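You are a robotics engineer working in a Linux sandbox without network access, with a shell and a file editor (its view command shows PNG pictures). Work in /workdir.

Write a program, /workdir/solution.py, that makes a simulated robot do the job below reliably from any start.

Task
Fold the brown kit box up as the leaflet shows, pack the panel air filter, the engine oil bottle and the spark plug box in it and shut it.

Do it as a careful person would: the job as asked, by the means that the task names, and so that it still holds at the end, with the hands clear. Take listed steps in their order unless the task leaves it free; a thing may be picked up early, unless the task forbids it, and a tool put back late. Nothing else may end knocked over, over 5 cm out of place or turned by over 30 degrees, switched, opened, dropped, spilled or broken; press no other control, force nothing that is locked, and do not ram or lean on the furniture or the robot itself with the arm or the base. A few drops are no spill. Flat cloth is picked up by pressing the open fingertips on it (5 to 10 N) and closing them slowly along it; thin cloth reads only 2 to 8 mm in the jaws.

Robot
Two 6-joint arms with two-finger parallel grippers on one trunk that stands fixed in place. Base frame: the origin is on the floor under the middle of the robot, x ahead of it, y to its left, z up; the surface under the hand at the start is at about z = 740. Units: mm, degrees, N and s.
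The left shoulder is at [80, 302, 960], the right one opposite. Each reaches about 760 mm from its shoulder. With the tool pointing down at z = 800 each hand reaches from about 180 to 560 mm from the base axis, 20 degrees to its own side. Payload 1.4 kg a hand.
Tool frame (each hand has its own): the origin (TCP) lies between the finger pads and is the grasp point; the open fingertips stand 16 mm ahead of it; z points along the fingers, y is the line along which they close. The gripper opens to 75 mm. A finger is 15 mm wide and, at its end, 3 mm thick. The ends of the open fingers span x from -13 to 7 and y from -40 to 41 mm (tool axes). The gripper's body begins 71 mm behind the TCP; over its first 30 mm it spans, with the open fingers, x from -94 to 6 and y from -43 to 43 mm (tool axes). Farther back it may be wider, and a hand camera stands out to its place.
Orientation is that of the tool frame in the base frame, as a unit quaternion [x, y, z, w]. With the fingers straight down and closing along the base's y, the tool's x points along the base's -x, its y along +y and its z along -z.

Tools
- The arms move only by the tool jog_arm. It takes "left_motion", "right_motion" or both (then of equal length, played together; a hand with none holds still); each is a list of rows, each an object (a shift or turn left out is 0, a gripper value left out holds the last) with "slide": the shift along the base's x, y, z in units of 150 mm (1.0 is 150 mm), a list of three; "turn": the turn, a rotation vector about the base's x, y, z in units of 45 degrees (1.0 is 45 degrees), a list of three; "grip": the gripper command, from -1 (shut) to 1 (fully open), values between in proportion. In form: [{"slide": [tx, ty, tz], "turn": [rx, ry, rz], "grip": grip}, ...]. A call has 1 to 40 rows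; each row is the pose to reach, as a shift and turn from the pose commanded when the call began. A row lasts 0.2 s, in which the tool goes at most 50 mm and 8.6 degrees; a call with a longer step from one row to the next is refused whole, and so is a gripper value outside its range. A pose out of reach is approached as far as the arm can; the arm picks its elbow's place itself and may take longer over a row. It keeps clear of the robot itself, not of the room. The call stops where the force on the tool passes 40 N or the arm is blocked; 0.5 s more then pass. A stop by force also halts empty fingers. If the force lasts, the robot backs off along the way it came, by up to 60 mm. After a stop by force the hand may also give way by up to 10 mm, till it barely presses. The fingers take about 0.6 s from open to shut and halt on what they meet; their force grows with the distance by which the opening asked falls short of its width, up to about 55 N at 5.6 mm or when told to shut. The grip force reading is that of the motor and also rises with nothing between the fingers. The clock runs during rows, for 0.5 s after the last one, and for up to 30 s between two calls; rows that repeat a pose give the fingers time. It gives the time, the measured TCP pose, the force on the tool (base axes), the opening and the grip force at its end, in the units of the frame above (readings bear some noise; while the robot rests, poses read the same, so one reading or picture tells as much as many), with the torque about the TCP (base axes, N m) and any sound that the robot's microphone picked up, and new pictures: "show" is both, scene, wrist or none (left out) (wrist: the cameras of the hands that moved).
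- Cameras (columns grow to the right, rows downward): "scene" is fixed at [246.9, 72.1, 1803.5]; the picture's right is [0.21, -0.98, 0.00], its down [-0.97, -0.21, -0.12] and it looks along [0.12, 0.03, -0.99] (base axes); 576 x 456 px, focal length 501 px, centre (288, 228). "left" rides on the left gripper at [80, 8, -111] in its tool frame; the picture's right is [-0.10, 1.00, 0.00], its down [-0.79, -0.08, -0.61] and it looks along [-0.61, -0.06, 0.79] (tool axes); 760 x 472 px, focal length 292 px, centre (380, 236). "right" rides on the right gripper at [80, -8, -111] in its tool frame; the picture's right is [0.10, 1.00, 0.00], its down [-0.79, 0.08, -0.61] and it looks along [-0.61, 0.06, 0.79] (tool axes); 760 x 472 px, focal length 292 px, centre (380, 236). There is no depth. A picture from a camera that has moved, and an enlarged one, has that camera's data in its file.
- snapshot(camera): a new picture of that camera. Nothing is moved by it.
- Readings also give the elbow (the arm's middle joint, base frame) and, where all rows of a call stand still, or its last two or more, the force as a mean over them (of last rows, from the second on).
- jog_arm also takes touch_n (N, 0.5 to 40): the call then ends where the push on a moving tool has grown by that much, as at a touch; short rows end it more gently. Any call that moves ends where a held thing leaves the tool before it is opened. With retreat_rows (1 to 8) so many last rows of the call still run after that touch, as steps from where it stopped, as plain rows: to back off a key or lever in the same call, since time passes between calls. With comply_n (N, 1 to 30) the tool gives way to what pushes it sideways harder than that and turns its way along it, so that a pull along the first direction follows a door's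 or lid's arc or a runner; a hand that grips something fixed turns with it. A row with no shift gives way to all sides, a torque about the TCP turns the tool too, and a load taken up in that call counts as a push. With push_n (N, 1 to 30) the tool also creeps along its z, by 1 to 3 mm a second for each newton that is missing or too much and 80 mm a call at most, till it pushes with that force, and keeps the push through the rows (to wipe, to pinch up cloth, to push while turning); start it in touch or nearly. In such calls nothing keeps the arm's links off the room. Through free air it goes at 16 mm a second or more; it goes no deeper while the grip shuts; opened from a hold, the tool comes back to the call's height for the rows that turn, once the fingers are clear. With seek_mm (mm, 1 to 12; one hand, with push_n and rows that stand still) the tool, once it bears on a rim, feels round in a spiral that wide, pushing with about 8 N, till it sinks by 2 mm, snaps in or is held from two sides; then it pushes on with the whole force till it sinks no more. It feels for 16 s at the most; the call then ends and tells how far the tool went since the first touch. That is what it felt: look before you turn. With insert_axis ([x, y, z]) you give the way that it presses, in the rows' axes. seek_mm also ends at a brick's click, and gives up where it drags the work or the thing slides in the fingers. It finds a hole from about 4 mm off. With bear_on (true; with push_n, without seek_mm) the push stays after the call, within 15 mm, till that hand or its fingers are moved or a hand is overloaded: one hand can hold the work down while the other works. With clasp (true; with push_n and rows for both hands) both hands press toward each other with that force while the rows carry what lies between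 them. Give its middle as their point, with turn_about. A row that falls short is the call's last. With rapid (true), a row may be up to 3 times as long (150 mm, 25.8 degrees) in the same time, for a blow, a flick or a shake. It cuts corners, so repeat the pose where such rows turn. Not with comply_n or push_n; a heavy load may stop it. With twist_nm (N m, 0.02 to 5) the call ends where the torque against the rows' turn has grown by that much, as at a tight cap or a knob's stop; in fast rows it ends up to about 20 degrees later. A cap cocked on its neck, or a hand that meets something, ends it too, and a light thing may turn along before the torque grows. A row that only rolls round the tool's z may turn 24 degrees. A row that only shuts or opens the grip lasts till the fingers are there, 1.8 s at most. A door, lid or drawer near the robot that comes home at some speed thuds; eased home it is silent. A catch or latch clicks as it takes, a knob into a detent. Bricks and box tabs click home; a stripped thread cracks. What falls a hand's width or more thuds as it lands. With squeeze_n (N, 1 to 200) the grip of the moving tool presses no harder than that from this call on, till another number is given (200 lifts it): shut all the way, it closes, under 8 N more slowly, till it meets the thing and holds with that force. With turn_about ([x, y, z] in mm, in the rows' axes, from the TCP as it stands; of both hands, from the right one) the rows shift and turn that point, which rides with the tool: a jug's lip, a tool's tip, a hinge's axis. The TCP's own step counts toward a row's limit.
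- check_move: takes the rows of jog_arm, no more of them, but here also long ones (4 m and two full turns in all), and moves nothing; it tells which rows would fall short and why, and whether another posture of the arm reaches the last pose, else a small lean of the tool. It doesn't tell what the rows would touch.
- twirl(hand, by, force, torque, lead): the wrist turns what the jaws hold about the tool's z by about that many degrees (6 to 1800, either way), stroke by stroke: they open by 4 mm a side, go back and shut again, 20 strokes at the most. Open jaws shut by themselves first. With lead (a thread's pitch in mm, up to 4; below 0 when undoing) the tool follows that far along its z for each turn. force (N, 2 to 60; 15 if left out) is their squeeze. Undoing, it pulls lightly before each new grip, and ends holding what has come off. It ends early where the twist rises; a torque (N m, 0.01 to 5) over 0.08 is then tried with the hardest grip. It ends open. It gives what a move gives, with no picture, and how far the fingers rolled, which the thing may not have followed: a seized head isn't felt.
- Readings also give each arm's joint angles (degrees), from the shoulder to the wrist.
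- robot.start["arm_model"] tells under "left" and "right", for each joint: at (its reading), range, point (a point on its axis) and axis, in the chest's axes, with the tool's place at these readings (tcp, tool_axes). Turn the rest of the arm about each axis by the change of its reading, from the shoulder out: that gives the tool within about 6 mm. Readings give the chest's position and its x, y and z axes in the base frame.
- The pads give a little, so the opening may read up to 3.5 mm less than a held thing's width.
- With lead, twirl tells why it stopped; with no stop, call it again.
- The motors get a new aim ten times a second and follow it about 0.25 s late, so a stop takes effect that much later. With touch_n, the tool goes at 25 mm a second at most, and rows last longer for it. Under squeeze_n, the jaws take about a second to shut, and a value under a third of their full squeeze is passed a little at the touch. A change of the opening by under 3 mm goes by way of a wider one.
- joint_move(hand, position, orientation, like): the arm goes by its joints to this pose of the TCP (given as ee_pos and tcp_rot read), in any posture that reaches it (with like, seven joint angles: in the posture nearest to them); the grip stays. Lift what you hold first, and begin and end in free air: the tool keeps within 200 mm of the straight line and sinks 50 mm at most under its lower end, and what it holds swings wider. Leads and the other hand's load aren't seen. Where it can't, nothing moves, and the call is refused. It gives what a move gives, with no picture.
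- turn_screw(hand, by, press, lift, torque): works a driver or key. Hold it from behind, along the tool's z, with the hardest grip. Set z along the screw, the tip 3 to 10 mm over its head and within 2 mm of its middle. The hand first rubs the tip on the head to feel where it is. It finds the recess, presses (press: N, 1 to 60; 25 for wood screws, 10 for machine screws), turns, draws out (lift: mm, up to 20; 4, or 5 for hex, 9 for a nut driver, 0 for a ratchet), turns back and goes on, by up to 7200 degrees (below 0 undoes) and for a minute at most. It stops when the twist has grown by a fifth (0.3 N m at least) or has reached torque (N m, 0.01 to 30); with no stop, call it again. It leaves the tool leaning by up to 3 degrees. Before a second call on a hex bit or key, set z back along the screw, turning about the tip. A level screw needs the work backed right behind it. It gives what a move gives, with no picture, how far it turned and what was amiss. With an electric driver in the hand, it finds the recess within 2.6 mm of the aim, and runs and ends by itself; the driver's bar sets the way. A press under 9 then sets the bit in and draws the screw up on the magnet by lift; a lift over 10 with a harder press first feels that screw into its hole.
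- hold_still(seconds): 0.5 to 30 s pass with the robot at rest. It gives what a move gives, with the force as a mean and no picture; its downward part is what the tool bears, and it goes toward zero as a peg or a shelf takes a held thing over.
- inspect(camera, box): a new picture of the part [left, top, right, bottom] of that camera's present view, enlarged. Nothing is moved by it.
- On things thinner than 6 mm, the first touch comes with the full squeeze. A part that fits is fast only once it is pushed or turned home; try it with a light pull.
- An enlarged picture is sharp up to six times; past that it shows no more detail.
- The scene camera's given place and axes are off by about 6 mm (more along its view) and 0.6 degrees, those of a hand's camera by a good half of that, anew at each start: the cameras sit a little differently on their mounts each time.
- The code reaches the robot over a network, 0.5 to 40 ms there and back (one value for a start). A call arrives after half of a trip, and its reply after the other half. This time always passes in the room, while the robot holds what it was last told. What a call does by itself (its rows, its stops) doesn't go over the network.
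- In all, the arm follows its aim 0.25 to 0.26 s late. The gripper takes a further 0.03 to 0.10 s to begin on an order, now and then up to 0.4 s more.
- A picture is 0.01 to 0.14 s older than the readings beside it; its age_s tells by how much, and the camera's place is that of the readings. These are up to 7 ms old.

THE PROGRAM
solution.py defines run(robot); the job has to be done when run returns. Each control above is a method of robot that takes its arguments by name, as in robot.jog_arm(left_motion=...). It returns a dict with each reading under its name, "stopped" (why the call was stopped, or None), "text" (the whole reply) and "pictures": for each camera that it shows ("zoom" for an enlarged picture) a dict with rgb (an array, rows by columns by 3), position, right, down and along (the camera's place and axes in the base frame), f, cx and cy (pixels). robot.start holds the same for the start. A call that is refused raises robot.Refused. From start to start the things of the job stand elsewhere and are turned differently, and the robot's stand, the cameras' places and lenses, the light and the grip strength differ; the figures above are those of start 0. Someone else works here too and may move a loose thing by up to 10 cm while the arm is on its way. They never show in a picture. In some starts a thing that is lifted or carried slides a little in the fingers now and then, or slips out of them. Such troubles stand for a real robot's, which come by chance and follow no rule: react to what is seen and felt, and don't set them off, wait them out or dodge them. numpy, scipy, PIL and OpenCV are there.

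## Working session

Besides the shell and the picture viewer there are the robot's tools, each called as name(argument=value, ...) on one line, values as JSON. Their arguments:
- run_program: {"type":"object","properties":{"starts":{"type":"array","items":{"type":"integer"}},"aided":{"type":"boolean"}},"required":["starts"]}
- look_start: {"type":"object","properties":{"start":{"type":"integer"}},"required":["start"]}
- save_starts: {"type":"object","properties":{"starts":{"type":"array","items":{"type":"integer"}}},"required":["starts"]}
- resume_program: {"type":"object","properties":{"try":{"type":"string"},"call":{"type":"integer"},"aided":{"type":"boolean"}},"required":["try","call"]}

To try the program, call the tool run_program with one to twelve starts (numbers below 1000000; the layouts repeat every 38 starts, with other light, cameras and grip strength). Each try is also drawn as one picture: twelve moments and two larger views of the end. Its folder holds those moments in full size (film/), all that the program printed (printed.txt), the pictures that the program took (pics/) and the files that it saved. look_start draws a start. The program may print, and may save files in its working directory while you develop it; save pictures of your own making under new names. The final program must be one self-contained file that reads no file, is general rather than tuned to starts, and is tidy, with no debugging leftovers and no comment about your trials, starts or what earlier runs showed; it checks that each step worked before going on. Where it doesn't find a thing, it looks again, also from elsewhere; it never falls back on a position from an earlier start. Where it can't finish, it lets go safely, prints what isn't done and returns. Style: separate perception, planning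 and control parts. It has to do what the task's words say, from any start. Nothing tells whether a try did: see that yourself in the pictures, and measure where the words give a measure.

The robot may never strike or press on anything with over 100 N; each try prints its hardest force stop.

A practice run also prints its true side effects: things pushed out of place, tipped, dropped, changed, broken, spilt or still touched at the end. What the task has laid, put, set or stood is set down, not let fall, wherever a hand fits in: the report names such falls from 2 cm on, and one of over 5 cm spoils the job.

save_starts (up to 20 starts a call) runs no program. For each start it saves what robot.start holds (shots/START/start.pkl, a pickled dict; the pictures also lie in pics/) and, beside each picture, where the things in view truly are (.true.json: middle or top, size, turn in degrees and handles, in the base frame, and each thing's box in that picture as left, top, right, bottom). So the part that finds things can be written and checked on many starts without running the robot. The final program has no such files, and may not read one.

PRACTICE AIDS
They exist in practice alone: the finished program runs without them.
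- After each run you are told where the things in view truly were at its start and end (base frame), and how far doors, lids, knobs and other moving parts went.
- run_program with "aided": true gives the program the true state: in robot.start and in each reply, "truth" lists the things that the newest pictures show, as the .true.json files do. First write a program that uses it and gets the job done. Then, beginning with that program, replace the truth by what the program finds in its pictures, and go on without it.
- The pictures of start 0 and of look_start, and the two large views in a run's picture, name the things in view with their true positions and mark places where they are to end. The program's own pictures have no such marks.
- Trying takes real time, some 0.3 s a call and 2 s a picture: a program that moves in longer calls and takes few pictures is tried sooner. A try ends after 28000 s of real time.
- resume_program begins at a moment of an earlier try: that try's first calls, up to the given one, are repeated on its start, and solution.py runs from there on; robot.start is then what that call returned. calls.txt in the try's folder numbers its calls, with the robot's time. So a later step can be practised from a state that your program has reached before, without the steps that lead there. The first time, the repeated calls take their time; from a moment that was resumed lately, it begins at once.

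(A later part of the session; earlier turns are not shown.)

run_program(starts=[11400,11517,11634,11751,11868,11985,12102,12219,12336,12453,12570,12687], aided=true)

```text
start 11400: the program ran to its end; ended at 704 s after 497 calls; force stops 2, the hardest at 43 N; side effects: none; picture: runs/116_start11400/film.png
truly, at the start (base frame, mm): brown kit box middle [296.0, 149.0, 741.0], turned -89.0 degrees; panel air filter middle [563.0, 373.0, 750.0], turned 110.0 degrees; brown kit box inside top [300.0, 149.0, 743.0], turned -89.0 degrees; engine oil bottle middle [460.0, -225.0, 752.0], turned -126.0 degrees; spark plug box middle [435.0, 350.0, 752.0], turned 119.0 degrees; brown kit box right outer wall middle [298.0, 26.0, 741.0], turned to -0.0 degrees (shut 90.0, open 0.0); brown kit box right wall top middle [298.0, -6.0, 741.0], turned to 0.0 degrees (shut 90.0, open 0.0); brown kit box right inner wall middle [298.0, -38.0, 741.0], turned to 0.0 degrees (shut 90.0, open 0.0); brown kit box right front ear middle [211.0, 32.0, 741.0], turned to -0.0 degrees (shut 90.0, open 0.0); brown kit box right back ear middle [384.0, 34.0, 741.0], turned to 0.0 degrees (shut 90.0, open 0.0); brown kit box front wall middle [209.0, 148.0, 741.0], turned to -0.0 degrees (shut 90.0, open 0.0); brown kit box back wall middle [385.0, 150.0, 741.0], turned to -0.0 degrees (shut 90.0, open 0.0); brown kit box left wall top middle [295.0, 304.0, 741.0], turned to 0.0 degrees (shut 90.0, open 0.0); brown kit box left outer wall middle [295.0, 271.0, 741.0], turned to -0.0 degrees (shut 90.0, open 0.0); brown kit box left inner wall middle [294.0, 336.0, 741.0], turned to 0.0 degrees (shut 90.0, open 0.0); brown kit box left front ear middle [208.0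, 264.0, 741.0], turned to -0.0 degrees (shut 90.0, open 0.0)
truly, at the end (base frame, mm): brown kit box middle [429.0, -10.0, 741.0], turned -90.0 degrees; spark plug box middle [431.0, -12.0, 755.0], turned -179.0 degrees; brown kit box right front ear middle [394.0, -100.0, 771.0], turned to 89.5 degrees (shut 90.0, open 0.0); brown kit box right wall top middle [430.0, -100.0, 799.0], turned to 92.9 degrees (shut 90.0, open 0.0); brown kit box left wall top middle [428.0, 81.0, 799.0], turned to 91.7 degrees (shut 90.0, open 0.0); brown kit box right outer wall middle [430.0, -103.0, 771.0], turned to 89.5 degrees (shut 90.0, open 0.0); brown kit box right inner wall middle [430.0, -96.0, 771.0], turned to 86.4 degrees (shut 90.0, open 0.0); brown kit box right lid wing middle [432.0, -92.0, 776.0], turned to 88.9 degrees (shut 90.0, open 0.0); brown kit box left outer wall middle [428.0, 84.0, 771.0], turned to 89.5 degrees (shut 90.0, open 0.0); brown kit box left inner wall middle [428.0, 77.0, 771.0], turned to 87.6 degrees (shut 90.0, open 0.0)
truly, parts that move: brown kit box right outer wall turns from 90 (shut) to 0 (open) degrees: -0 at the start, -0 to 90.7 on the way, 89.5 at the end; brown kit box right wall top turns from 90 (shut) to 0 (open) degrees: 0 at the start, 0 to 98.6 on the way, 92.9 at the end; brown kit box right inner wall turns from 90 (shut) to 0 (open) degrees: 0 at the start, 0 to 110.3 on the way, 86.4 at the end; brown kit box right front ear turns from 90 (shut) to 0 (open) degrees: -0 at the start, -19.1 to 172 on the way, 89.5 at the end; brown kit box right back ear turns from 90 (shut) to 0 (open) degrees: 0 at the start, -6.1 to 170.6 on the way, 89.5 at the end; brown kit box front wall turns from 90 (shut) to 0 (open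) degrees: -0 at the start, -0 to 143.1 on the way, 85.1 at the end; brown kit box back wall turns from 90 (shut) to 0 (open) degrees: -0 at the start, -0 to 138.3 on the way, 88.3 at the end; brown kit box left wall top turns from 90 (shut) to 0 (open) degrees: 0 at the start, 0 to 98.3 on the way, 91.7 at the end

start 11517: the program ran to its end; ended at 899 s after 622 calls; force stops 11, the hardest at 55 N; side effects: none; picture: runs/116_start11517/film.png
truly, at the start (base frame, mm): brown kit box middle [272.0, 66.0, 741.0], turned -81.0 degrees; panel air filter middle [427.0, 298.0, 750.0], turned -12.0 degrees; brown kit box inside top [276.0, 66.0, 743.0], turned -81.0 degrees; engine oil bottle middle [490.0, -231.0, 752.0], turned 171.0 degrees; spark plug box middle [324.0, 475.0, 752.0], turned 63.0 degrees; brown kit box right outer wall middle [292.0, -55.0, 741.0], turned to -0.0 degrees (shut 90.0, open 0.0); brown kit box right wall top middle [297.0, -87.0, 741.0], turned to 0.0 degrees (shut 90.0, open 0.0); brown kit box right front ear middle [206.0, -63.0, 741.0], turned to -0.0 degrees (shut 90.0, open 0.0); brown kit box right inner wall middle [303.0, -119.0, 741.0], turned to 0.0 degrees (shut 90.0, open 0.0); brown kit box right back ear middle [377.0, -35.0, 741.0], turned to 0.0 degrees (shut 90.0, open 0.0); brown kit box front wall middle [186.0, 51.0, 741.0], turned to 0.0 degrees (shut 90.0, open 0.0); brown kit box back wall middle [359.0, 80.0, 741.0], turned to -0.0 degrees (shut 90.0, open 0.0); brown kit box left back ear middle [339.0, 194.0, 741.0], turned to 0.0 degrees (shut 90.0, open 0.0); brown kit box right lid wing middle [462.0, -8.0, 741.0], turned to 0.0 degrees (shut 90.0, open 0.0); brown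 kit box left inner wall middle [242.0, 250.0, 741.0], turned to 0.0 degrees (shut 90.0, open 0.0); brown kit box left wall top middle [247.0, 218.0, 741.0], turned to 0.0 degrees (shut 90.0, open 0.0)
truly, at the end (base frame, mm): brown kit box middle [434.0, 0.0, 741.0], turned -90.0 degrees; panel air filter middle [431.0, 462.0, 750.0], turned 11.0 degrees; brown kit box inside top [438.0, 0.0, 743.0], turned -90.0 degrees; engine oil bottle middle [581.0, -299.0, 752.0], turned -179.0 degrees; spark plug box middle [324.0, 475.0, 752.0], turned 63.0 degrees; brown kit box right inner wall middle [432.0, -187.0, 743.0], turned to 0.3 degrees (shut 90.0, open 0.0); brown kit box left inner wall middle [435.0, 103.0, 805.0], turned to 70.7 degrees (shut 90.0, open 0.0); brown kit box right wall top middle [433.0, -155.0, 742.0], turned to 0.4 degrees (shut 90.0, open 0.0); brown kit box right front ear middle [398.0, -86.0, 771.0], turned to 98.0 degrees (shut 90.0, open 0.0); brown kit box left front ear middle [399.0, 85.0, 771.0], turned to 101.6 degrees (shut 90.0, open 0.0); brown kit box left outer wall middle [435.0, 111.0, 764.0], turned to 51.5 degrees (shut 90.0, open 0.0); brown kit box right outer wall middle [433.0, -123.0, 742.0], turned to 0.6 degrees (shut 90.0, open 0.0); brown kit box right lid wing middle [525.0, -104.0, 854.0], turned to 0.0 degrees (shut 90.0, open 0.0); brown kit box left lid wing middle [527.0, 102.0, 853.0], turned to -1.1 degrees (shut 90.0, open 0.0); brown kit box right back ear middle [474.0, -86.0, 775.0], turned to 99.1 degrees (shut 90.0, open 0.0); brown kit box left back ear middle [476.0, 84.0, 775.0], turned to 101.5 degrees (shut 90.0, open 0.0)
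truly, parts that move: brown kit box right outer wall turns from 90 (shut) to 0 (open) degrees: -0 at the start, -0 to 2.5 on the way, 0.6 at the end; brown kit box right wall top turns from 90 (shut) to 0 (open) degrees: 0 at the start, 0 to 0.6 on the way, 0.4 at the end; brown kit box right front ear turns from 90 (shut) to 0 (open) degrees: -0 at the start, -20.6 to 172 on the way, 98 at the end; brown kit box right inner wall turns from 90 (shut) to 0 (open) degrees: 0 at the start, 0 to 0.4 on the way, 0.3 at the end; brown kit box right back ear turns from 90 (shut) to 0 (open) degrees: 0 at the start, -8.2 to 170.8 on the way, 99.1 at the end; brown kit box front wall turns from 90 (shut) to 0 (open) degrees: 0 at the start, 0 to 143.6 on the way, 85.3 at the end; brown kit box back wall turns from 90 (shut) to 0 (open) degrees: -0 at the start, -0 to 139.6 on the way, 75.2 at the end; brown kit box left back ear turns from 90 (shut) to 0 (open) degrees: 0 at the start, -5.9 to 172 on the way, 101.5 at the end

start 11634: the program ran to its end; ended at 719 s after 511 calls; force stops 3, the hardest at 49 N; side effects: none; picture: runs/116_start11634/film.png
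truly, at the start (base frame, mm): brown kit box middle [499.0, -140.0, 741.0], turned 5.0 degrees; panel air filter middle [565.0, 255.0, 750.0], turned -141.0 degrees; brown kit box inside top [499.0, -137.0, 743.0], turned 5.0 degrees; engine oil bottle middle [361.0, -422.0, 752.0], turned -137.0 degrees; spark plug box middle [465.0, 367.0, 752.0], turned 167.0 degrees; brown kit box left inner wall middle [313.0, -156.0, 741.0], turned to -0.0 degrees (shut 90.0, open 0.0); brown kit box left wall top middle [345.0, -154.0, 741.0], turned to -0.0 degrees (shut 90.0, open 0.0); brown kit box left outer wall middle [377.0, -151.0, 741.0], turned to -0.0 degrees (shut 90.0, open 0.0); brown kit box left front ear middle [391.0, -237.0, 741.0], turned to -0.0 degrees (shut 90.0, open 0.0); brown kit box left back ear middle [376.0, -64.0, 741.0], turned to 0.0 degrees (shut 90.0, open 0.0); brown kit box left lid wing middle [381.0, 26.0, 741.0], turned to 0.0 degrees (shut 90.0, open 0.0); brown kit box front wall middle [506.0, -228.0, 741.0], turned to 0.0 degrees (shut 90.0, open 0.0); brown kit box back wall middle [491.0, -53.0, 741.0], turned to -0.0 degrees (shut 90.0, open 0.0); brown kit box lid middle [484.0, 33.0, 741.0], turned to -0.0 degrees (shut 90.0, open 0.0); brown kit box right outer wall middle [621.0, -130.0, 741.0], turned to -0.0 degrees (shut 90.0, open 0.0); brown kit box right front ear middle [622.0, -217.0, 741.0], turned to -0.0 degrees (shut 90.0, open 0.0)
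truly, at the end (base frame, mm): spark plug box middle [435.0, 1.0, 755.0], turned -180.0 degrees; brown kit box left wall top middle [433.0, 92.0, 800.0], turned to 87.7 degrees (shut 90.0, open 0.0); brown kit box right front ear middle [397.0, -88.0, 771.0], turned to 89.5 degrees (shut 90.0, open 0.0); brown kit box right wall top middle [433.0, -89.0, 799.0], turned to 93.4 degrees (shut 90.0, open 0.0); brown kit box left outer wall middle [433.0, 95.0, 771.0], turned to 89.5 degrees (shut 90.0, open 0.0); brown kit box right outer wall middle [433.0, -92.0, 771.0], turned to 89.5 degrees (shut 90.0, open 0.0); brown kit box left inner wall middle [433.0, 88.0, 771.0], turned to 91.6 degrees (shut 90.0, open 0.0); brown kit box left lid wing middle [435.0, 84.0, 776.0], turned to 88.9 degrees (shut 90.0, open 0.0); brown kit box right inner wall middle [433.0, -85.0, 771.0], turned to 85.9 degrees (shut 90.0, open 0.0); brown kit box right lid wing middle [436.0, -81.0, 776.0], turned to 88.9 degrees (shut 90.0, open 0.0)
truly, parts that move: brown kit box left inner wall turns from 90 (shut) to 0 (open) degrees: -0 at the start, -0 to 110.7 on the way, 91.6 at the end; brown kit box left wall top turns from 90 (shut) to 0 (open) degrees: -0 at the start, -0 to 89.1 on the way, 87.7 at the end; brown kit box left outer wall turns from 90 (shut) to 0 (open) degrees: -0 at the start, -0.1 to 90.7 on the way, 89.5 at the end; brown kit box left front ear turns from 90 (shut) to 0 (open) degrees: -0 at the start, -9.7 to 172 on the way, 89.5 at the end; brown kit box left back ear turns from 90 (shut) to 0 (open) degrees: 0 at the start, -3.5 to 169 on the way, 89.5 at the end; brown kit box left lid wing turns from 90 (shut) to 0 (open) degrees: 0 at the start,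 0 to 96.3 on the way, 88.9 at the end; brown kit box front wall turns from 90 (shut) to 0 (open) degrees: 0 at the start, 0 to 139.4 on the way, 84.8 at the end; brown kit box back wall turns from 90 (shut) to 0 (open) degrees: -0 at the start, -0.1 to 138.3 on the way, 88.5 at the end

start 11751: the program ran to its end; ended at 736 s after 552 calls; force stops 0; side effects: none; picture: runs/116_start11751/film.png
truly, at the start (base frame, mm): brown kit box middle [463.0, 31.0, 741.0], turned -121.0 degrees; panel air filter middle [358.0, 297.0, 750.0], turned 96.0 degrees; brown kit box inside top [467.0, 29.0, 743.0], turned -121.0 degrees; engine oil bottle middle [567.0, -331.0, 752.0], turned -145.0 degrees; spark plug box middle [698.0, 150.0, 752.0], turned -91.0 degrees; brown kit box right inner wall middle [368.0, -129.0, 741.0], turned to 0.0 degrees (shut 90.0, open 0.0); brown kit box right wall top middle [384.0, -102.0, 741.0], turned to 0.0 degrees (shut 90.0, open 0.0); brown kit box right front ear middle [330.0, -24.0, 741.0], turned to -0.0 degrees (shut 90.0, open 0.0); brown kit box right outer wall middle [401.0, -74.0, 741.0], turned to -0.0 degrees (shut 90.0, open 0.0); brown kit box left front ear middle [448.0, 175.0, 741.0], turned to -0.0 degrees (shut 90.0, open 0.0); brown kit box right back ear middle [479.0, -113.0, 741.0], turned to 0.0 degrees (shut 90.0, open 0.0); brown kit box front wall middle [388.0, 76.0, 741.0], turned to 0.0 degrees (shut 90.0, open 0.0); brown kit box left outer wall middle [526.0, 136.0, 741.0], turned to -0.0 degrees (shut 90.0, open 0.0); brown kit box left wall top middle [543.0, 164.0, 741.0], turned to 0.0 degrees (shut 90.0, open 0.0); brown kit box left inner wall middle [559.0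, 192.0, 741.0], turned to 0.0 degrees (shut 90.0, open 0.0); brown kit box right lid wing middle [562.0, -148.0, 741.0], turned to 0.0 degrees (shut 90.0, open 0.0)
truly, at the end (base frame, mm): spark plug box middle [414.0, -1.0, 755.0], turned -179.0 degrees; brown kit box left wall top middle [412.0, 91.0, 799.0], turned to 92.6 degrees (shut 90.0, open 0.0); brown kit box right wall top middle [415.0, -90.0, 799.0], turned to 93.1 degrees (shut 90.0, open 0.0); brown kit box right front ear middle [379.0, -90.0, 771.0], turned to 89.5 degrees (shut 90.0, open 0.0); brown kit box left outer wall middle [412.0, 94.0, 771.0], turned to 89.5 degrees (shut 90.0, open 0.0); brown kit box right outer wall middle [415.0, -93.0, 771.0], turned to 89.5 degrees (shut 90.0, open 0.0); brown kit box left inner wall middle [412.0, 87.0, 771.0], turned to 86.7 degrees (shut 90.0, open 0.0); brown kit box right inner wall middle [415.0, -86.0, 771.0], turned to 86.2 degrees (shut 90.0, open 0.0); brown kit box right lid wing middle [418.0, -82.0, 776.0], turned to 88.9 degrees (shut 90.0, open 0.0)
truly, parts that move: brown kit box right inner wall turns from 90 (shut) to 0 (open) degrees: 0 at the start, 0 to 109 on the way, 86.2 at the end; brown kit box right wall top turns from 90 (shut) to 0 (open) degrees: 0 at the start, 0 to 93.4 on the way, 93.1 at the end; brown kit box right front ear turns from 90 (shut) to 0 (open) degrees: -0 at the start, -13.3 to 172 on the way, 89.5 at the end; brown kit box right outer wall turns from 90 (shut) to 0 (open) degrees: -0 at the start, -0 to 90.7 on the way, 89.5 at the end; brown kit box left front ear turns from 90 (shut) to 0 (open) degrees: -0 at the start, -13.3 to 172 on the way, 89.5 at the end; brown kit box right back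 ear turns from 90 (shut) to 0 (open) degrees: 0 at the start, -9.1 to 170.6 on the way, 89.5 at the end; brown kit box front wall turns from 90 (shut) to 0 (open) degrees: 0 at the start, 0 to 141.1 on the way, 84.8 at the end; brown kit box left outer wall turns from 90 (shut) to 0 (open) degrees: -0 at the start, -0 to 90.8 on the way, 89.5 at the end

start 11868: the program ran to its end; ended at 713 s after 527 calls; force stops 2, the hardest at 45 N; side effects: none; picture: runs/116_start11868/film.png
truly, at the start (base frame, mm): brown kit box middle [327.0, -94.0, 741.0], turned -92.0 degrees; panel air filter middle [264.0, 256.0, 750.0], turned 151.0 degrees; brown kit box inside top [331.0, -94.0, 743.0], turned -92.0 degrees; engine oil bottle middle [401.0, -337.0, 752.0], turned -144.0 degrees; spark plug box middle [424.0, 191.0, 752.0], turned -59.0 degrees; brown kit box left inner wall middle [333.0, 93.0, 741.0], turned to 0.0 degrees (shut 90.0, open 0.0); brown kit box left wall top middle [332.0, 61.0, 741.0], turned to 0.0 degrees (shut 90.0, open 0.0); brown kit box right outer wall middle [323.0, -216.0, 741.0], turned to -0.0 degrees (shut 90.0, open 0.0); brown kit box left outer wall middle [331.0, 28.0, 741.0], turned to -0.0 degrees (shut 90.0, open 0.0); brown kit box right back ear middle [410.0, -213.0, 741.0], turned to 0.0 degrees (shut 90.0, open 0.0); brown kit box right wall top middle [322.0, -249.0, 741.0], turned to 0.0 degrees (shut 90.0, open 0.0); brown kit box left front ear middle [244.0, 25.0, 741.0], turned to -0.0 degrees (shut 90.0, open 0.0); brown kit box back wall middle [415.0, -97.0, 741.0], turned to -0.0 degrees (shut 90.0, open 0.0); brown kit box right inner wall middle [321.0, -281.0, 741.0],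 turned to 0.0 degrees (shut 90.0, open 0.0); brown kit box right front ear middle [236.0, -207.0, 741.0], turned to -0.0 degrees (shut 90.0, open 0.0); brown kit box left back ear middle [417.0, 19.0, 741.0], turned to 0.0 degrees (shut 90.0, open 0.0)
truly, at the end (base frame, mm): spark plug box middle [422.0, 3.0, 755.0], turned 0.0 degrees; brown kit box right wall top middle [421.0, -87.0, 799.0], turned to 92.7 degrees (shut 90.0, open 0.0); brown kit box right front ear middle [385.0, -86.0, 771.0], turned to 89.5 degrees (shut 90.0, open 0.0); brown kit box left wall top middle [422.0, 94.0, 799.0], turned to 93.8 degrees (shut 90.0, open 0.0); brown kit box right outer wall middle [421.0, -90.0, 771.0], turned to 89.5 degrees (shut 90.0, open 0.0); brown kit box left outer wall middle [422.0, 97.0, 771.0], turned to 89.5 degrees (shut 90.0, open 0.0); brown kit box right lid wing middle [424.0, -79.0, 776.0], turned to 88.9 degrees (shut 90.0, open 0.0); brown kit box left inner wall middle [422.0, 90.0, 771.0], turned to 85.5 degrees (shut 90.0, open 0.0)
truly, parts that move: brown kit box left inner wall turns from 90 (shut) to 0 (open) degrees: 0 at the start, -0.1 to 110 on the way, 85.5 at the end; brown kit box left wall top turns from 90 (shut) to 0 (open) degrees: 0 at the start, 0 to 97.6 on the way, 93.8 at the end; brown kit box right outer wall turns from 90 (shut) to 0 (open) degrees: -0 at the start, -0 to 90.7 on the way, 89.5 at the end; brown kit box left outer wall turns from 90 (shut) to 0 (open) degrees: -0 at the start, -0 to 90.7 on the way, 89.5 at the end; brown kit box right back ear turns from 90 (shut) to 0 (open) degrees: 0 at the start, -9 to 172 on the way, 89.5 at the end; brown kit box right wall top turns from 90 (shut)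 to 0 (open) degrees: 0 at the start, 0 to 98.4 on the way, 92.7 at the end; brown kit box left front ear turns from 90 (shut) to 0 (open) degrees: -0 at the start, -18.9 to 172 on the way, 89.5 at the end; brown kit box back wall turns from 90 (shut) to 0 (open) degrees: -0 at the start, -0 to 140 on the way, 87.4 at the end

start 11985: the program ran to its end; ended at 683 s after 491 calls; force stops 1, the hardest at 40 N; side effects: none; picture: runs/116_start11985/film.png
truly, at the start (base frame, mm): brown kit box middle [469.0, -19.0, 741.0], turned -164.0 degrees; panel air filter middle [485.0, 219.0, 750.0], turned -152.0 degrees; brown kit box inside top [470.0, -23.0, 743.0], turned -164.0 degrees; engine oil bottle middle [410.0, -314.0, 752.0], turned 89.0 degrees; spark plug box middle [561.0, 361.0, 752.0], turned -83.0 degrees; brown kit box front wall middle [445.0, 66.0, 741.0], turned to 0.0 degrees (shut 90.0, open 0.0); brown kit box right inner wall middle [289.0, -69.0, 741.0], turned to 0.0 degrees (shut 90.0, open 0.0); brown kit box right front ear middle [333.0, 33.0, 741.0], turned to -0.0 degrees (shut 90.0, open 0.0); brown kit box right back ear middle [380.0, -134.0, 741.0], turned to 0.0 degrees (shut 90.0, open 0.0); brown kit box right wall top middle [319.0, -61.0, 741.0], turned to 0.0 degrees (shut 90.0, open 0.0); brown kit box right outer wall middle [351.0, -52.0, 741.0], turned to -0.0 degrees (shut 90.0, open 0.0); brown kit box right lid wing middle [416.0, -216.0, 741.0], turned to 0.0 degrees (shut 90.0, open 0.0); brown kit box left front ear middle [557.0, 96.0, 741.0], turned to -0.0 degrees (shut 90.0, open 0.0); brown kit box back wall middle [492.0, -104.0, 741.0], turned to -0.0 degrees (shut 90.0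, open 0.0); brown kit box lid middle [516.0, -187.0, 741.0], turned to -0.0 degrees (shut 90.0, open 0.0); brown kit box left outer wall middle [586.0, 14.0, 741.0], turned to -0.0 degrees (shut 90.0, open 0.0)
truly, at the end (base frame, mm): brown kit box middle [424.0, 5.0, 741.0], turned -90.0 degrees; spark plug box middle [422.0, 4.0, 755.0], turned 0.0 degrees; brown kit box left wall top middle [424.0, 95.0, 800.0], turned to 88.3 degrees (shut 90.0, open 0.0); brown kit box right wall top middle [424.0, -85.0, 799.0], turned to 92.5 degrees (shut 90.0, open 0.0); brown kit box right front ear middle [388.0, -85.0, 772.0], turned to 89.5 degrees (shut 90.0, open 0.0); brown kit box left outer wall middle [424.0, 99.0, 771.0], turned to 89.5 degrees (shut 90.0, open 0.0); brown kit box left inner wall middle [424.0, 92.0, 771.0], turned to 91.2 degrees (shut 90.0, open 0.0); brown kit box left lid wing middle [427.0, 88.0, 776.0], turned to 88.7 degrees (shut 90.0, open 0.0); brown kit box right outer wall middle [424.0, -88.0, 771.0], turned to 89.5 degrees (shut 90.0, open 0.0); brown kit box right inner wall middle [424.0, -81.0, 771.0], turned to 86.8 degrees (shut 90.0, open 0.0); brown kit box right lid wing middle [427.0, -77.0, 776.0], turned to 88.9 degrees (shut 90.0, open 0.0)
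truly, parts that move: brown kit box front wall turns from 90 (shut) to 0 (open) degrees: 0 at the start, 0 to 140.1 on the way, 84.6 at the end; brown kit box right inner wall turns from 90 (shut) to 0 (open) degrees: 0 at the start, 0 to 111.5 on the way, 86.8 at the end; brown kit box right front ear turns from 90 (shut) to 0 (open) degrees: -0 at the start, -11.2 to 172 on the way, 89.5 at the end; brown kit box right back ear turns from 90 (shut) to 0 (open) degrees: 0 at the start, -8 to 172 on the way, 89.5 at the end; brown kit box right wall top turns from 90 (shut) to 0 (open) degrees: 0 at the start, 0 to 95.4 on the way, 92.5 at the end; brown kit box right outer wall turns from 90 (shut) to 0 (open) degrees: -0 at the start, -0 to 90.7 on the way, 89.5 at the end; brown kit box right lid wing turns from 90 (shut) to 0 (open) degrees: 0 at the start, 0 to 92.5 on the way, 88.9 at the end; brown kit box left front ear turns from 90 (shut) to 0 (open) degrees: -0 at the start, -11.2 to 172 on the way, 89.5 at the end

start 12102: the program ran to its end; ended at 742 s after 542 calls; force stops 3, the hardest at 43 N; side effects: none; picture: runs/116_start12102/film.png
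truly, at the start (base frame, mm): brown kit box middle [253.0, -5.0, 741.0], turned -81.0 degrees; panel air filter middle [394.0, 252.0, 750.0], turned -98.0 degrees; brown kit box inside top [257.0, -4.0, 743.0], turned -81.0 degrees; engine oil bottle middle [339.0, -368.0, 752.0], turned 71.0 degrees; spark plug box middle [292.0, 254.0, 752.0], turned -62.0 degrees; brown kit box left back ear middle [320.0, 124.0, 741.0], turned to 0.0 degrees (shut 90.0, open 0.0); brown kit box left lid wing middle [409.0, 125.0, 741.0], turned to 0.0 degrees (shut 90.0, open 0.0); brown kit box left wall top middle [228.0, 148.0, 741.0], turned to 0.0 degrees (shut 90.0, open 0.0); brown kit box left outer wall middle [233.0, 116.0, 741.0], turned to -0.0 degrees (shut 90.0, open 0.0); brown kit box left inner wall middle [223.0, 179.0, 741.0], turned to 0.0 degrees (shut 90.0, open 0.0); brown kit box lid middle [425.0, 23.0, 741.0], turned to -0.0 degrees (shut 90.0, open 0.0); brown kit box back wall middle [340.0, 9.0, 741.0], turned to -0.0 degrees (shut 90.0, open 0.0); brown kit box right outer wall middle [273.0, -126.0, 741.0], turned to -0.0 degrees (shut 90.0, open 0.0); brown kit box right wall top middle [278.0, -158.0, 741.0], turned to 0.0 degrees (shut 90.0, open 0.0); brown kit box right front ear middle [186.0, -133.0, 741.0], turned to -0.0 degrees (shut 90.0, open 0.0); brown kit box right back ear middle [357.0, -105.0, 741.0], turned to 0.0 degrees (shut 90.0, open 0.0)
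truly, at the end (base frame, mm): spark plug box middle [441.0, 4.0, 755.0], turned 4.0 degrees; brown kit box left wall top middle [430.0, 93.0, 799.0], turned to 93.6 degrees (shut 90.0, open 0.0); brown kit box right front ear middle [409.0, -90.0, 771.0], turned to 89.5 degrees (shut 90.0, open 0.0); brown kit box right wall top middle [445.0, -87.0, 799.0], turned to 93.0 degrees (shut 90.0, open 0.0); brown kit box left outer wall middle [430.0, 96.0, 771.0], turned to 89.5 degrees (shut 90.0, open 0.0); brown kit box right outer wall middle [445.0, -90.0, 771.0], turned to 89.5 degrees (shut 90.0, open 0.0); brown kit box left inner wall middle [430.0, 89.0, 771.0], turned to 85.7 degrees (shut 90.0, open 0.0); brown kit box right inner wall middle [444.0, -83.0, 771.0], turned to 86.3 degrees (shut 90.0, open 0.0); brown kit box right lid wing middle [448.0, -79.0, 776.0], turned to 88.9 degrees (shut 90.0, open 0.0)
truly, parts that move: brown kit box left back ear turns from 90 (shut) to 0 (open) degrees: 0 at the start, -8.5 to 170.2 on the way, 89.5 at the end; brown kit box left lid wing turns from 90 (shut) to 0 (open) degrees: 0 at the start, 0 to 90.2 on the way, 88.9 at the end; brown kit box left wall top turns from 90 (shut) to 0 (open) degrees: 0 at the start, 0 to 98.3 on the way, 93.6 at the end; brown kit box left outer wall turns from 90 (shut) to 0 (open) degrees: -0 at the start, -0.1 to 90.7 on the way, 89.5 at the end; brown kit box left inner wall turns from 90 (shut) to 0 (open) degrees: 0 at the start, 0 to 108.9 on the way, 85.7 at the end; brown kit box lid turns from 90 (shut) to 0 (open) degrees: -0 at the start, -28.5 to 95.4 on the way, 95.3 at the end; brown kit box back wall turns from 90 (shut) to 0 (open) degrees: -0 at the start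, -0.1 to 139.8 on the way, 87 at the end; brown kit box right outer wall turns from 90 (shut) to 0 (open) degrees: -0 at the start, -0 to 90.8 on the way, 89.5 at the end

start 12219: the program ran to its end; ended at 634 s after 441 calls; force stops 0; side effects: none; picture: runs/116_start12219/film.png
truly, at the start (base frame, mm): brown kit box middle [500.0, 77.0, 741.0], turned 169.0 degrees; panel air filter middle [545.0, 303.0, 750.0], turned 151.0 degrees; brown kit box inside top [499.0, 73.0, 743.0], turned 169.0 degrees; engine oil bottle middle [602.0, -311.0, 752.0], turned -121.0 degrees; spark plug box middle [386.0, 291.0, 752.0], turned -95.0 degrees; brown kit box right lid wing middle [364.0, -75.0, 741.0], turned to 0.0 degrees (shut 90.0, open 0.0); brown kit box right back ear middle [369.0, 15.0, 741.0], turned to 0.0 degrees (shut 90.0, open 0.0); brown kit box right inner wall middle [317.0, 114.0, 741.0], turned to 0.0 degrees (shut 90.0, open 0.0); brown kit box right wall top middle [348.0, 108.0, 741.0], turned to 0.0 degrees (shut 90.0, open 0.0); brown kit box right outer wall middle [380.0, 101.0, 741.0], turned to -0.0 degrees (shut 90.0, open 0.0); brown kit box lid middle [465.0, -94.0, 741.0], turned to -0.0 degrees (shut 90.0, open 0.0); brown kit box back wall middle [482.0, -9.0, 741.0], turned to -0.0 degrees (shut 90.0, open 0.0); brown kit box tuck flap middle [449.0, -175.0, 741.0], turned to -0.0 degrees (shut 90.0, open 0.0); brown kit box right front ear middle [403.0, 185.0, 741.0], turned to -0.0 degrees (shut 90.0, open 0.0); brown kit box left lid wing middle [566.0, -115.0, 741.0], turned to 0.0 degrees (shut 90.0, open 0.0); brown kit box front wall middle [517.0, 163.0, 741.0], turned to 0.0 degrees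 (shut 90.0, open 0.0)
truly, at the end (base frame, mm): brown kit box middle [415.0, -3.0, 741.0], turned -88.0 degrees; spark plug box middle [417.0, -3.0, 755.0], turned -179.0 degrees; brown kit box right wall top middle [417.0, -93.0, 799.0], turned to 92.7 degrees (shut 90.0, open 0.0); brown kit box right front ear middle [382.0, -94.0, 772.0], turned to 89.5 degrees (shut 90.0, open 0.0); brown kit box left wall top middle [412.0, 87.0, 800.0], turned to 87.2 degrees (shut 90.0, open 0.0); brown kit box right outer wall middle [417.0, -97.0, 771.0], turned to 89.5 degrees (shut 90.0, open 0.0); brown kit box left outer wall middle [412.0, 90.0, 771.0], turned to 89.5 degrees (shut 90.0, open 0.0); brown kit box right inner wall middle [417.0, -90.0, 771.0], turned to 86.6 degrees (shut 90.0, open 0.0); brown kit box right lid wing middle [419.0, -86.0, 776.0], turned to 88.9 degrees (shut 90.0, open 0.0); brown kit box left inner wall middle [412.0, 83.0, 771.0], turned to 92.1 degrees (shut 90.0, open 0.0)
truly, parts that move: brown kit box right lid wing turns from 90 (shut) to 0 (open) degrees: 0 at the start, 0 to 93.4 on the way, 88.9 at the end; brown kit box right back ear turns from 90 (shut) to 0 (open) degrees: 0 at the start, -5.7 to 169.3 on the way, 89.5 at the end; brown kit box right inner wall turns from 90 (shut) to 0 (open) degrees: 0 at the start, 0 to 110.9 on the way, 86.6 at the end; brown kit box right wall top turns from 90 (shut) to 0 (open) degrees: 0 at the start, 0 to 95.2 on the way, 92.7 at the end; brown kit box right outer wall turns from 90 (shut) to 0 (open) degrees: -0 at the start, -0 to 90.7 on the way, 89.5 at the end; brown kit box lid turns from 90 (shut) to 0 (open) degrees: -0 at the start, -24.8 to 93.5 on the way,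 93.4 at the end; brown kit box back wall turns from 90 (shut) to 0 (open) degrees: -0 at the start, -0 to 138.1 on the way, 88.9 at the end; brown kit box tuck flap turns from 90 (shut) to 0 (open) degrees: -0 at the start, -1.1 to 107.8 on the way, 85.7 at the end

start 12336: the program ran to its end; ended at 702 s after 507 calls; force stops 3, the hardest at 43 N; side effects: none; picture: runs/116_start12336/film.png
truly, at the start (base frame, mm): brown kit box middle [434.0, 23.0, 741.0], turned 121.0 degrees; panel air filter middle [576.0, 286.0, 750.0], turned 122.0 degrees; brown kit box inside top [430.0, 21.0, 743.0], turned 121.0 degrees; engine oil bottle middle [384.0, -390.0, 752.0], turned 139.0 degrees; spark plug box middle [524.0, 413.0, 752.0], turned -174.0 degrees; brown kit box lid middle [284.0, -67.0, 741.0], turned to -0.0 degrees (shut 90.0, open 0.0); brown kit box back wall middle [358.0, -23.0, 741.0], turned to -0.0 degrees (shut 90.0, open 0.0); brown kit box left lid wing middle [336.0, -156.0, 741.0], turned to 0.0 degrees (shut 90.0, open 0.0); brown kit box left back ear middle [419.0, -121.0, 741.0], turned to 0.0 degrees (shut 90.0, open 0.0); brown kit box tuck flap middle [213.0, -109.0, 741.0], turned to -0.0 degrees (shut 90.0, open 0.0); brown kit box right lid wing middle [230.0, 21.0, 741.0], turned to 0.0 degrees (shut 90.0, open 0.0); brown kit box right back ear middle [300.0, 78.0, 741.0], turned to 0.0 degrees (shut 90.0, open 0.0); brown kit box right inner wall middle [338.0, 183.0, 741.0], turned to 0.0 degrees (shut 90.0, open 0.0); brown kit box right wall top middle [354.0, 156.0, 741.0], turned to 0.0 degrees (shut 90.0, open 0.0); brown kit box left outer wall middle [497.0, -82.0, 741.0], turned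 to -0.0 degrees (shut 90.0, open 0.0); brown kit box right outer wall middle [371.0, 128.0, 741.0], turned to -0.0 degrees (shut 90.0, open 0.0)
truly, at the end (base frame, mm): spark plug box middle [433.0, -3.0, 755.0], turned -179.0 degrees; brown kit box left wall top middle [431.0, 88.0, 799.0], turned to 91.5 degrees (shut 90.0, open 0.0); brown kit box right front ear middle [397.0, -93.0, 772.0], turned to 89.5 degrees (shut 90.0, open 0.0); brown kit box right wall top middle [433.0, -93.0, 799.0], turned to 92.7 degrees (shut 90.0, open 0.0); brown kit box left outer wall middle [430.0, 91.0, 771.0], turned to 89.5 degrees (shut 90.0, open 0.0); brown kit box right outer wall middle [433.0, -96.0, 771.0], turned to 89.5 degrees (shut 90.0, open 0.0); brown kit box left inner wall middle [431.0, 84.0, 771.0], turned to 87.8 degrees (shut 90.0, open 0.0); brown kit box right lid wing middle [435.0, -85.0, 776.0], turned to 88.9 degrees (shut 90.0, open 0.0)
truly, parts that move: brown kit box lid turns from 90 (shut) to 0 (open) degrees: -0 at the start, -27.7 to 93.6 on the way, 93.6 at the end; brown kit box back wall turns from 90 (shut) to 0 (open) degrees: -0 at the start, -0 to 140.1 on the way, 88.8 at the end; brown kit box left lid wing turns from 90 (shut) to 0 (open) degrees: 0 at the start, -0.6 to 93.9 on the way, 88.9 at the end; brown kit box left back ear turns from 90 (shut) to 0 (open) degrees: 0 at the start, -2.5 to 168.1 on the way, 89.5 at the end; brown kit box tuck flap turns from 90 (shut) to 0 (open) degrees: -0 at the start, -1.2 to 108.6 on the way, 85.6 at the end; brown kit box right lid wing turns from 90 (shut) to 0 (open) degrees: 0 at the start, 0 to 90.9 on the way, 88.9 at the end; brown kit box right back ear turns from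 90 (shut) to 0 (open) degrees: 0 at the start, -9 to 172 on the way, 89.5 at the end; brown kit box right inner wall turns from 90 (shut) to 0 (open) degrees: 0 at the start, 0 to 110.8 on the way, 86.6 at the end

start 12453: the program ran to its end; ended at 728 s after 540 calls; force stops 2, the hardest at 42 N; side effects: none; picture: runs/116_start12453/film.png
truly, at the start (base frame, mm): brown kit box middle [361.0, -11.0, 741.0], turned 42.0 degrees; panel air filter middle [426.0, 366.0, 750.0], turned 75.0 degrees; brown kit box inside top [359.0, -8.0, 743.0], turned 42.0 degrees; engine oil bottle middle [282.0, -325.0, 752.0], turned -146.0 degrees; spark plug box middle [270.0, 320.0, 752.0], turned 28.0 degrees; brown kit box right lid wing middle [322.0, 189.0, 741.0], turned to 0.0 degrees (shut 90.0, open 0.0); brown kit box left outer wall middle [270.0, -92.0, 741.0], turned to -0.0 degrees (shut 90.0, open 0.0); brown kit box left front ear middle [332.0, -153.0, 741.0], turned to -0.0 degrees (shut 90.0, open 0.0); brown kit box right back ear middle [391.0, 131.0, 741.0], turned to 0.0 degrees (shut 90.0, open 0.0); brown kit box left wall top middle [245.0, -114.0, 741.0], turned to 0.0 degrees (shut 90.0, open 0.0); brown kit box left inner wall middle [221.0, -135.0, 741.0], turned to 0.0 degrees (shut 90.0, open 0.0); brown kit box front wall middle [419.0, -77.0, 741.0], turned to 0.0 degrees (shut 90.0, open 0.0); brown kit box left back ear middle [217.0, -23.0, 741.0], turned to 0.0 degrees (shut 90.0, open 0.0); brown kit box lid middle [246.0, 119.0, 741.0], turned to -0.0 degrees (shut 90.0, open 0.0); brown kit box back wall middle [303.0, 55.0, 741.0], turned to -0.0 degrees (shut 90.0, open 0.0); brown kit box right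 outer wall middle [453.0, 70.0, 741.0], turned to -0.0 degrees (shut 90.0, open 0.0)
truly, at the end (base frame, mm): spark plug box middle [432.0, 1.0, 755.0], turned 1.0 degrees; brown kit box left wall top middle [430.0, 92.0, 799.0], turned to 93.5 degrees (shut 90.0, open 0.0); brown kit box right wall top middle [434.0, -88.0, 799.0], turned to 92.8 degrees (shut 90.0, open 0.0); brown kit box right front ear middle [399.0, -89.0, 771.0], turned to 89.5 degrees (shut 90.0, open 0.0); brown kit box left outer wall middle [430.0, 96.0, 771.0], turned to 89.5 degrees (shut 90.0, open 0.0); brown kit box right outer wall middle [434.0, -92.0, 771.0], turned to 89.5 degrees (shut 90.0, open 0.0); brown kit box left inner wall middle [430.0, 88.0, 771.0], turned to 85.8 degrees (shut 90.0, open 0.0); brown kit box right inner wall middle [433.0, -84.0, 771.0], turned to 86.5 degrees (shut 90.0, open 0.0); brown kit box right lid wing middle [436.0, -80.0, 776.0], turned to 88.9 degrees (shut 90.0, open 0.0)
truly, parts that move: brown kit box right lid wing turns from 90 (shut) to 0 (open) degrees: 0 at the start, -0.5 to 95.4 on the way, 88.9 at the end; brown kit box left outer wall turns from 90 (shut) to 0 (open) degrees: -0 at the start, -0 to 90.8 on the way, 89.5 at the end; brown kit box left front ear turns from 90 (shut) to 0 (open) degrees: -0 at the start, -17.7 to 172 on the way, 89.5 at the end; brown kit box right back ear turns from 90 (shut) to 0 (open) degrees: 0 at the start, -6.6 to 172 on the way, 89.5 at the end; brown kit box left wall top turns from 90 (shut) to 0 (open) degrees: 0 at the start, 0 to 95.9 on the way, 93.5 at the end; brown kit box left inner wall turns from 90 (shut) to 0 (open) degrees: 0 at the start, -0.1 to 110.9 on the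 way, 85.8 at the end; brown kit box front wall turns from 90 (shut) to 0 (open) degrees: 0 at the start, 0 to 142.6 on the way, 86.6 at the end; brown kit box left back ear turns from 90 (shut) to 0 (open) degrees: 0 at the start, -4.1 to 172 on the way, 89.5 at the end

start 12570: the program ran to its end; ended at 722 s after 524 calls; force stops 0; side effects: none; picture: runs/116_start12570/film.png
truly, at the start (base frame, mm): brown kit box middle [407.0, -93.0, 741.0], turned -50.0 degrees; panel air filter middle [305.0, 193.0, 750.0], turned 75.0 degrees; brown kit box inside top [410.0, -90.0, 743.0], turned -50.0 degrees; engine oil bottle middle [309.0, -330.0, 752.0], turned 83.0 degrees; spark plug box middle [447.0, 293.0, 752.0], turned -134.0 degrees; brown kit box front wall middle [340.0, -149.0, 741.0], turned to 0.0 degrees (shut 90.0, open 0.0); brown kit box right front ear middle [414.0, -237.0, 741.0], turned to -0.0 degrees (shut 90.0, open 0.0); brown kit box left back ear middle [400.0, 52.0, 741.0], turned to 0.0 degrees (shut 90.0, open 0.0); brown kit box right outer wall middle [485.0, -187.0, 741.0], turned to -0.0 degrees (shut 90.0, open 0.0); brown kit box left lid wing middle [477.0, 99.0, 741.0], turned to 0.0 degrees (shut 90.0, open 0.0); brown kit box left inner wall middle [288.0, 51.0, 741.0], turned to 0.0 degrees (shut 90.0, open 0.0); brown kit box left front ear middle [266.0, -59.0, 741.0], turned to -0.0 degrees (shut 90.0, open 0.0); brown kit box left wall top middle [308.0, 27.0, 741.0], turned to 0.0 degrees (shut 90.0, open 0.0); brown kit box right wall top middle [506.0, -212.0, 741.0], turned to 0.0 degrees (shut 90.0, open 0.0); brown kit box left outer wall middle [329.0, 2.0, 741.0], turned to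 -0.0 degrees (shut 90.0, open 0.0); brown kit box back wall middle [475.0, -36.0, 741.0], turned to -0.0 degrees (shut 90.0, open 0.0)
truly, at the end (base frame, mm): spark plug box middle [431.0, 5.0, 755.0], turned -178.0 degrees; brown kit box left wall top middle [426.0, 95.0, 800.0], turned to 87.0 degrees (shut 90.0, open 0.0); brown kit box right front ear middle [397.0, -86.0, 772.0], turned to 89.5 degrees (shut 90.0, open 0.0); brown kit box right wall top middle [432.0, -85.0, 799.0], turned to 92.1 degrees (shut 90.0, open 0.0); brown kit box left inner wall middle [426.0, 91.0, 771.0], turned to 92.3 degrees (shut 90.0, open 0.0); brown kit box right outer wall middle [432.0, -89.0, 771.0], turned to 89.5 degrees (shut 90.0, open 0.0); brown kit box right inner wall middle [432.0, -82.0, 771.0], turned to 87.2 degrees (shut 90.0, open 0.0); brown kit box right lid wing middle [436.0, -77.0, 776.0], turned to 88.9 degrees (shut 90.0, open 0.0)
truly, parts that move: brown kit box front wall turns from 90 (shut) to 0 (open) degrees: 0 at the start, 0 to 141.2 on the way, 84.6 at the end; brown kit box right front ear turns from 90 (shut) to 0 (open) degrees: -0 at the start, -13.4 to 172 on the way, 89.5 at the end; brown kit box left back ear turns from 90 (shut) to 0 (open) degrees: 0 at the start, -2.5 to 166.8 on the way, 89.5 at the end; brown kit box right outer wall turns from 90 (shut) to 0 (open) degrees: -0 at the start, -0 to 90.7 on the way, 89.5 at the end; brown kit box left lid wing turns from 90 (shut) to 0 (open) degrees: 0 at the start, 0 to 97.1 on the way, 88.9 at the end; brown kit box left inner wall turns from 90 (shut) to 0 (open) degrees: 0 at the start, 0 to 108 on the way, 92.3 at the end; brown kit box left front ear turns from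 90 (shut) to 0 (open) degrees: -0 at the start, -13.4 to 172 on the way, 89.5 at the end; brown kit box left wall top turns from 90 (shut) to 0 (open) degrees: 0 at the start, 0 to 91.1 on the way, 87 at the end

start 12687: the program ran to its end; ended at 52 s after 55 calls; force stops 0; side effects: none; picture: runs/116_start12687/film.png
truly, at the start (base frame, mm): brown kit box middle [459.0, -99.0, 741.0], turned 49.0 degrees; panel air filter middle [490.0, 309.0, 750.0], turned 64.0 degrees; brown kit box inside top [456.0, -96.0, 743.0], turned 49.0 degrees; engine oil bottle middle [573.0, -353.0, 752.0], turned 87.0 degrees; spark plug box middle [631.0, 279.0, 752.0], turned 126.0 degrees; brown kit box left back ear middle [317.0, -128.0, 741.0], turned to 0.0 degrees (shut 90.0, open 0.0); brown kit box left outer wall middle [378.0, -191.0, 741.0], turned to -0.0 degrees (shut 90.0, open 0.0); brown kit box left wall top middle [356.0, -215.0, 741.0], turned to 0.0 degrees (shut 90.0, open 0.0); brown kit box left lid wing middle [259.0, -60.0, 741.0], turned to 0.0 degrees (shut 90.0, open 0.0); brown kit box left inner wall middle [335.0, -239.0, 741.0], turned to 0.0 degrees (shut 90.0, open 0.0); brown kit box back wall middle [393.0, -40.0, 741.0], turned to -0.0 degrees (shut 90.0, open 0.0); brown kit box lid middle [328.0, 17.0, 741.0], turned to -0.0 degrees (shut 90.0, open 0.0); brown kit box left front ear middle [447.0, -243.0, 741.0], turned to -0.0 degrees (shut 90.0, open 0.0); brown kit box tuck flap middle [266.0, 71.0, 741.0], turned to -0.0 degrees (shut 90.0, open 0.0); brown kit box front wall middle [525.0, -156.0, 741.0], turned to 0.0 degrees (shut 90.0, open 0.0); brown kit box right back ear middle [470.0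, 46.0, 741.0], turned to 0.0 degrees (shut 90.0, open 0.0)
truly, at the end (base frame, mm): brown kit box middle [459.0, -99.0, 741.0], turned 49.0 degrees; panel air filter middle [490.0, 309.0, 750.0], turned 64.0 degrees; brown kit box inside top [456.0, -96.0, 743.0], turned 49.0 degrees; engine oil bottle middle [573.0, -353.0, 752.0], turned 87.0 degrees; spark plug box middle [631.0, 279.0, 752.0], turned 126.0 degrees; brown kit box left inner wall middle [335.0, -239.0, 741.0], turned to 0.0 degrees (shut 90.0, open 0.0); brown kit box left wall top middle [356.0, -215.0, 741.0], turned to 0.0 degrees (shut 90.0, open 0.0); brown kit box left outer wall middle [378.0, -191.0, 741.0], turned to -0.0 degrees (shut 90.0, open 0.0); brown kit box left front ear middle [447.0, -243.0, 741.0], turned to -0.0 degrees (shut 90.0, open 0.0); brown kit box left back ear middle [317.0, -128.0, 741.0], turned to 0.0 degrees (shut 90.0, open 0.0); brown kit box tuck flap middle [266.0, 71.0, 741.0], turned to -0.0 degrees (shut 90.0, open 0.0); brown kit box left lid wing middle [259.0, -60.0, 741.0], turned to 0.0 degrees (shut 90.0, open 0.0); brown kit box right lid wing middle [395.0, 95.0, 741.0], turned to 0.0 degrees (shut 90.0, open 0.0); brown kit box front wall middle [525.0, -156.0, 741.0], turned to 0.0 degrees (shut 90.0, open 0.0); brown kit box lid middle [328.0, 17.0, 741.0], turned to -0.0 degrees (shut 90.0, open 0.0); brown kit box back wall middle [393.0, -40.0, 741.0], turned to -0.0 degrees (shut 90.0, open 0.0)
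truly, parts that move: brown kit box left back ear turns from 90 (shut) to 0 (open) degrees: 0 at the start, 0 to 0 on the way, 0 at the end; brown kit box left outer wall turns from 90 (shut) to 0 (open) degrees: -0 at the start, -0 to -0 on the way, -0 at the end; brown kit box left wall top turns from 90 (shut) to 0 (open) degrees: 0 at the start, 0 to 0 on the way, 0 at the end; brown kit box left lid wing turns from 90 (shut) to 0 (open) degrees: 0 at the start, 0 to 0 on the way, 0 at the end; brown kit box left inner wall turns from 90 (shut) to 0 (open) degrees: 0 at the start, 0 to 0 on the way, 0 at the end; brown kit box back wall turns from 90 (shut) to 0 (open) degrees: -0 at the start, -0 to -0 on the way, -0 at the end; brown kit box lid turns from 90 (shut) to 0 (open) degrees: -0 at the start, -0 to -0 on the way, -0 at the end; brown kit box left front ear turns from 90 (shut) to 0 (open) degrees: -0 at the start, -0 to -0 on the way, -0 at the end
```

```bash
cd /workdir; ./sm 116 | cut -c1-420; cat runs/116_start12687/log.txt runs/116_start12687/printed.txt; sed -n '/right ears in/,$p' runs/116_start11517/log.txt | cut -c1-190
```

```text
11400: lid=94 tuck=85 Lw=89 Rw=89  cl=4 rolls=2 tk=1 OK;
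11517:  cl=0 rolls=8 tk=0  roll the left side wall over: left hand out of reach, approached as far as the arm can;Stopped: could not roll the left side wall over. Not done: folding the box, packing the panel air filter,;
11634: lid=94 tuck=85 Lw=89 Rw=89  cl=4 rolls=2 tk=1  move the spark plug box aside: stopped in row 3 (left hand): the held thing left the tool; the commanded;OK;
11751: lid=94 tuck=85 Lw=89 Rw=89  cl=4 rolls=2 tk=1 OK;
11868: lid=95 tuck=84 Lw=89 Rw=89  cl=4 rolls=2 tk=1 OK;
11985: lid=94 tuck=85 Lw=89 Rw=89  cl=4 rolls=2 tk=1 OK;
12102: lid=95 tuck=84 Lw=89 Rw=89  cl=4 rolls=2 tk=1  slide the blank between the hands: stopped in row 3 (left hand): the force on the tool passed its limit ;OK;
12219: lid=93 tuck=86 Lw=89 Rw=89  cl=4 rolls=2 tk=1 OK;
12336: lid=94 tuck=86 Lw=89 Rw=89  cl=4 rolls=2 tk=1  fold the right ears in: stopped in row 4 (right hand): the force on the tool passed its limit at 40 N (t;OK;
12453: lid=94 tuck=85 Lw=89 Rw=89  cl=4 rolls=2 tk=1  move the engine oil bottle aside: stopped in row 9 (right hand): the held thing left the tool; the comma;OK;
12570: lid=95 tuck=84 Lw=89 Rw=89  cl=4 rolls=2 tk=1 OK;
12687:  cl=0 rolls=0 tk=0 Stopped: the right camera saw too little of the blank. Not done: folding the box, packing the panel air f;
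Stopped: the right camera saw too little of the blank. Not done: folding the box, packing the panel air filter, packing the engine oil bottle, packing the spark plug box, shutting the lid.
end call 54 clock 52 real 67
304 378s fold the right ears in
 true (423.6,-0.5,-90.4) F=76 B=70 LFe=102 LBe=102 RFe=102 RBe=101 | err (0.0,-0.2,-0.0) q0.94
323 425s roll the left side wall over
 change 0.011
 true (425.1,0.4,-90.2) F=85 B=78 lid=-3 LFe=102 LBe=90 Lo=52 Lt=33 Li=71 RFe=98 RBe=97 | err (0.2,-0.1,-0.1) Lt=8 Li=-7 q0.94
376 506s roll the left side wall over
 true (422.8,-2.7,-88.2) F=85 B=78 lid=-3 LFe=100 LBe=102 Lo=52 Lt=35 Li=71 RFe=99 RBe=100 | err (0.1,-0.0,-0.1) LFe=-4 LBe=-5 Lt=-10 Li=13 q0.91
418 573s roll the left side wall over
 true (423.2,-3.9,-87.4) F=85 B=78 lid=-4 LFe=102 LBe=99 Lo=52 Lt=33 Li=71 RFe=102 RBe=98 | err (0.1,0.1,-0.1) Lo=-4 Lt=47 Li=-47 q0.94
460 640s roll the left side wall over
 NOTE 468 left hand out of reach, approached as far as the arm can row 1 (row 1: joint 4 at its end (1 is at the shoulder); short by 14.0 mm and 1.0 degrees)
Trying to roll the left side wall over: left hand out of reach, approached as far as the arm can
 true (421.7,-3.9,-87.4) F=83 B=78 lid=-4 LFe=102 LBe=99 Lo=51 Lt=33 Li=71 RFe=95 RBe=93 | err (-0.0,0.4,-0.1) Lt=4 Li=-4 q0.94
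483 675s roll the left side wall over
 NOTE 507 left hand out of reach, approached as far as the arm can row 1 (row 1: the arm can't take that pose from this posture; short by 0.0 mm and 3.0 degr
 true (423.4,-4.0,-87.1) F=85 B=78 lid=-3 LFe=102 LBe=102 Lo=52 Lt=35 Li=71 RFe=96 RBe=98 | err (0.2,0.0,-0.1) LBe=-3 Lt=-3 Li=3 q0.94
525 742s roll the left side wall over
 true (420.8,-6.4,-85.6) F=85 B=78 lid=-3 LFe=102 LBe=102 Lo=52 Lt=35 Li=71 RFe=97 RBe=99 | err (0.2,-0.3,0.0) Lt=-4 Li=4 q0.94
567 813s roll the left side wall over
 true (418.6,-9.0,-83.9) F=85 B=79 lid=-3 LFe=102 LBe=102 Lo=52 Lt=34 Li=71 RFe=98 RBe=99 | err (0.1,-0.2,-0.0) Lt=-7 Li=6 q0.93
609 880s turn the box to face the robot
 true (425.7,-1.4,-90.4) F=85 B=75 lid=-3 LFe=102 LBe=102 Lo=52 Lt=34 Li=71 RFe=98 RBe=99 | err (0.2,-0.0,-0.1) Lt=-9 Li=9 q0.95
621 898s roll the left side wall over
Stopped: could not roll the left side wall over. Not done: folding the box, packing the panel air filter, packing the engine oil bottle, packing the spark plug box, shutting the lid.
end call 621 clock 898 real 1282
```

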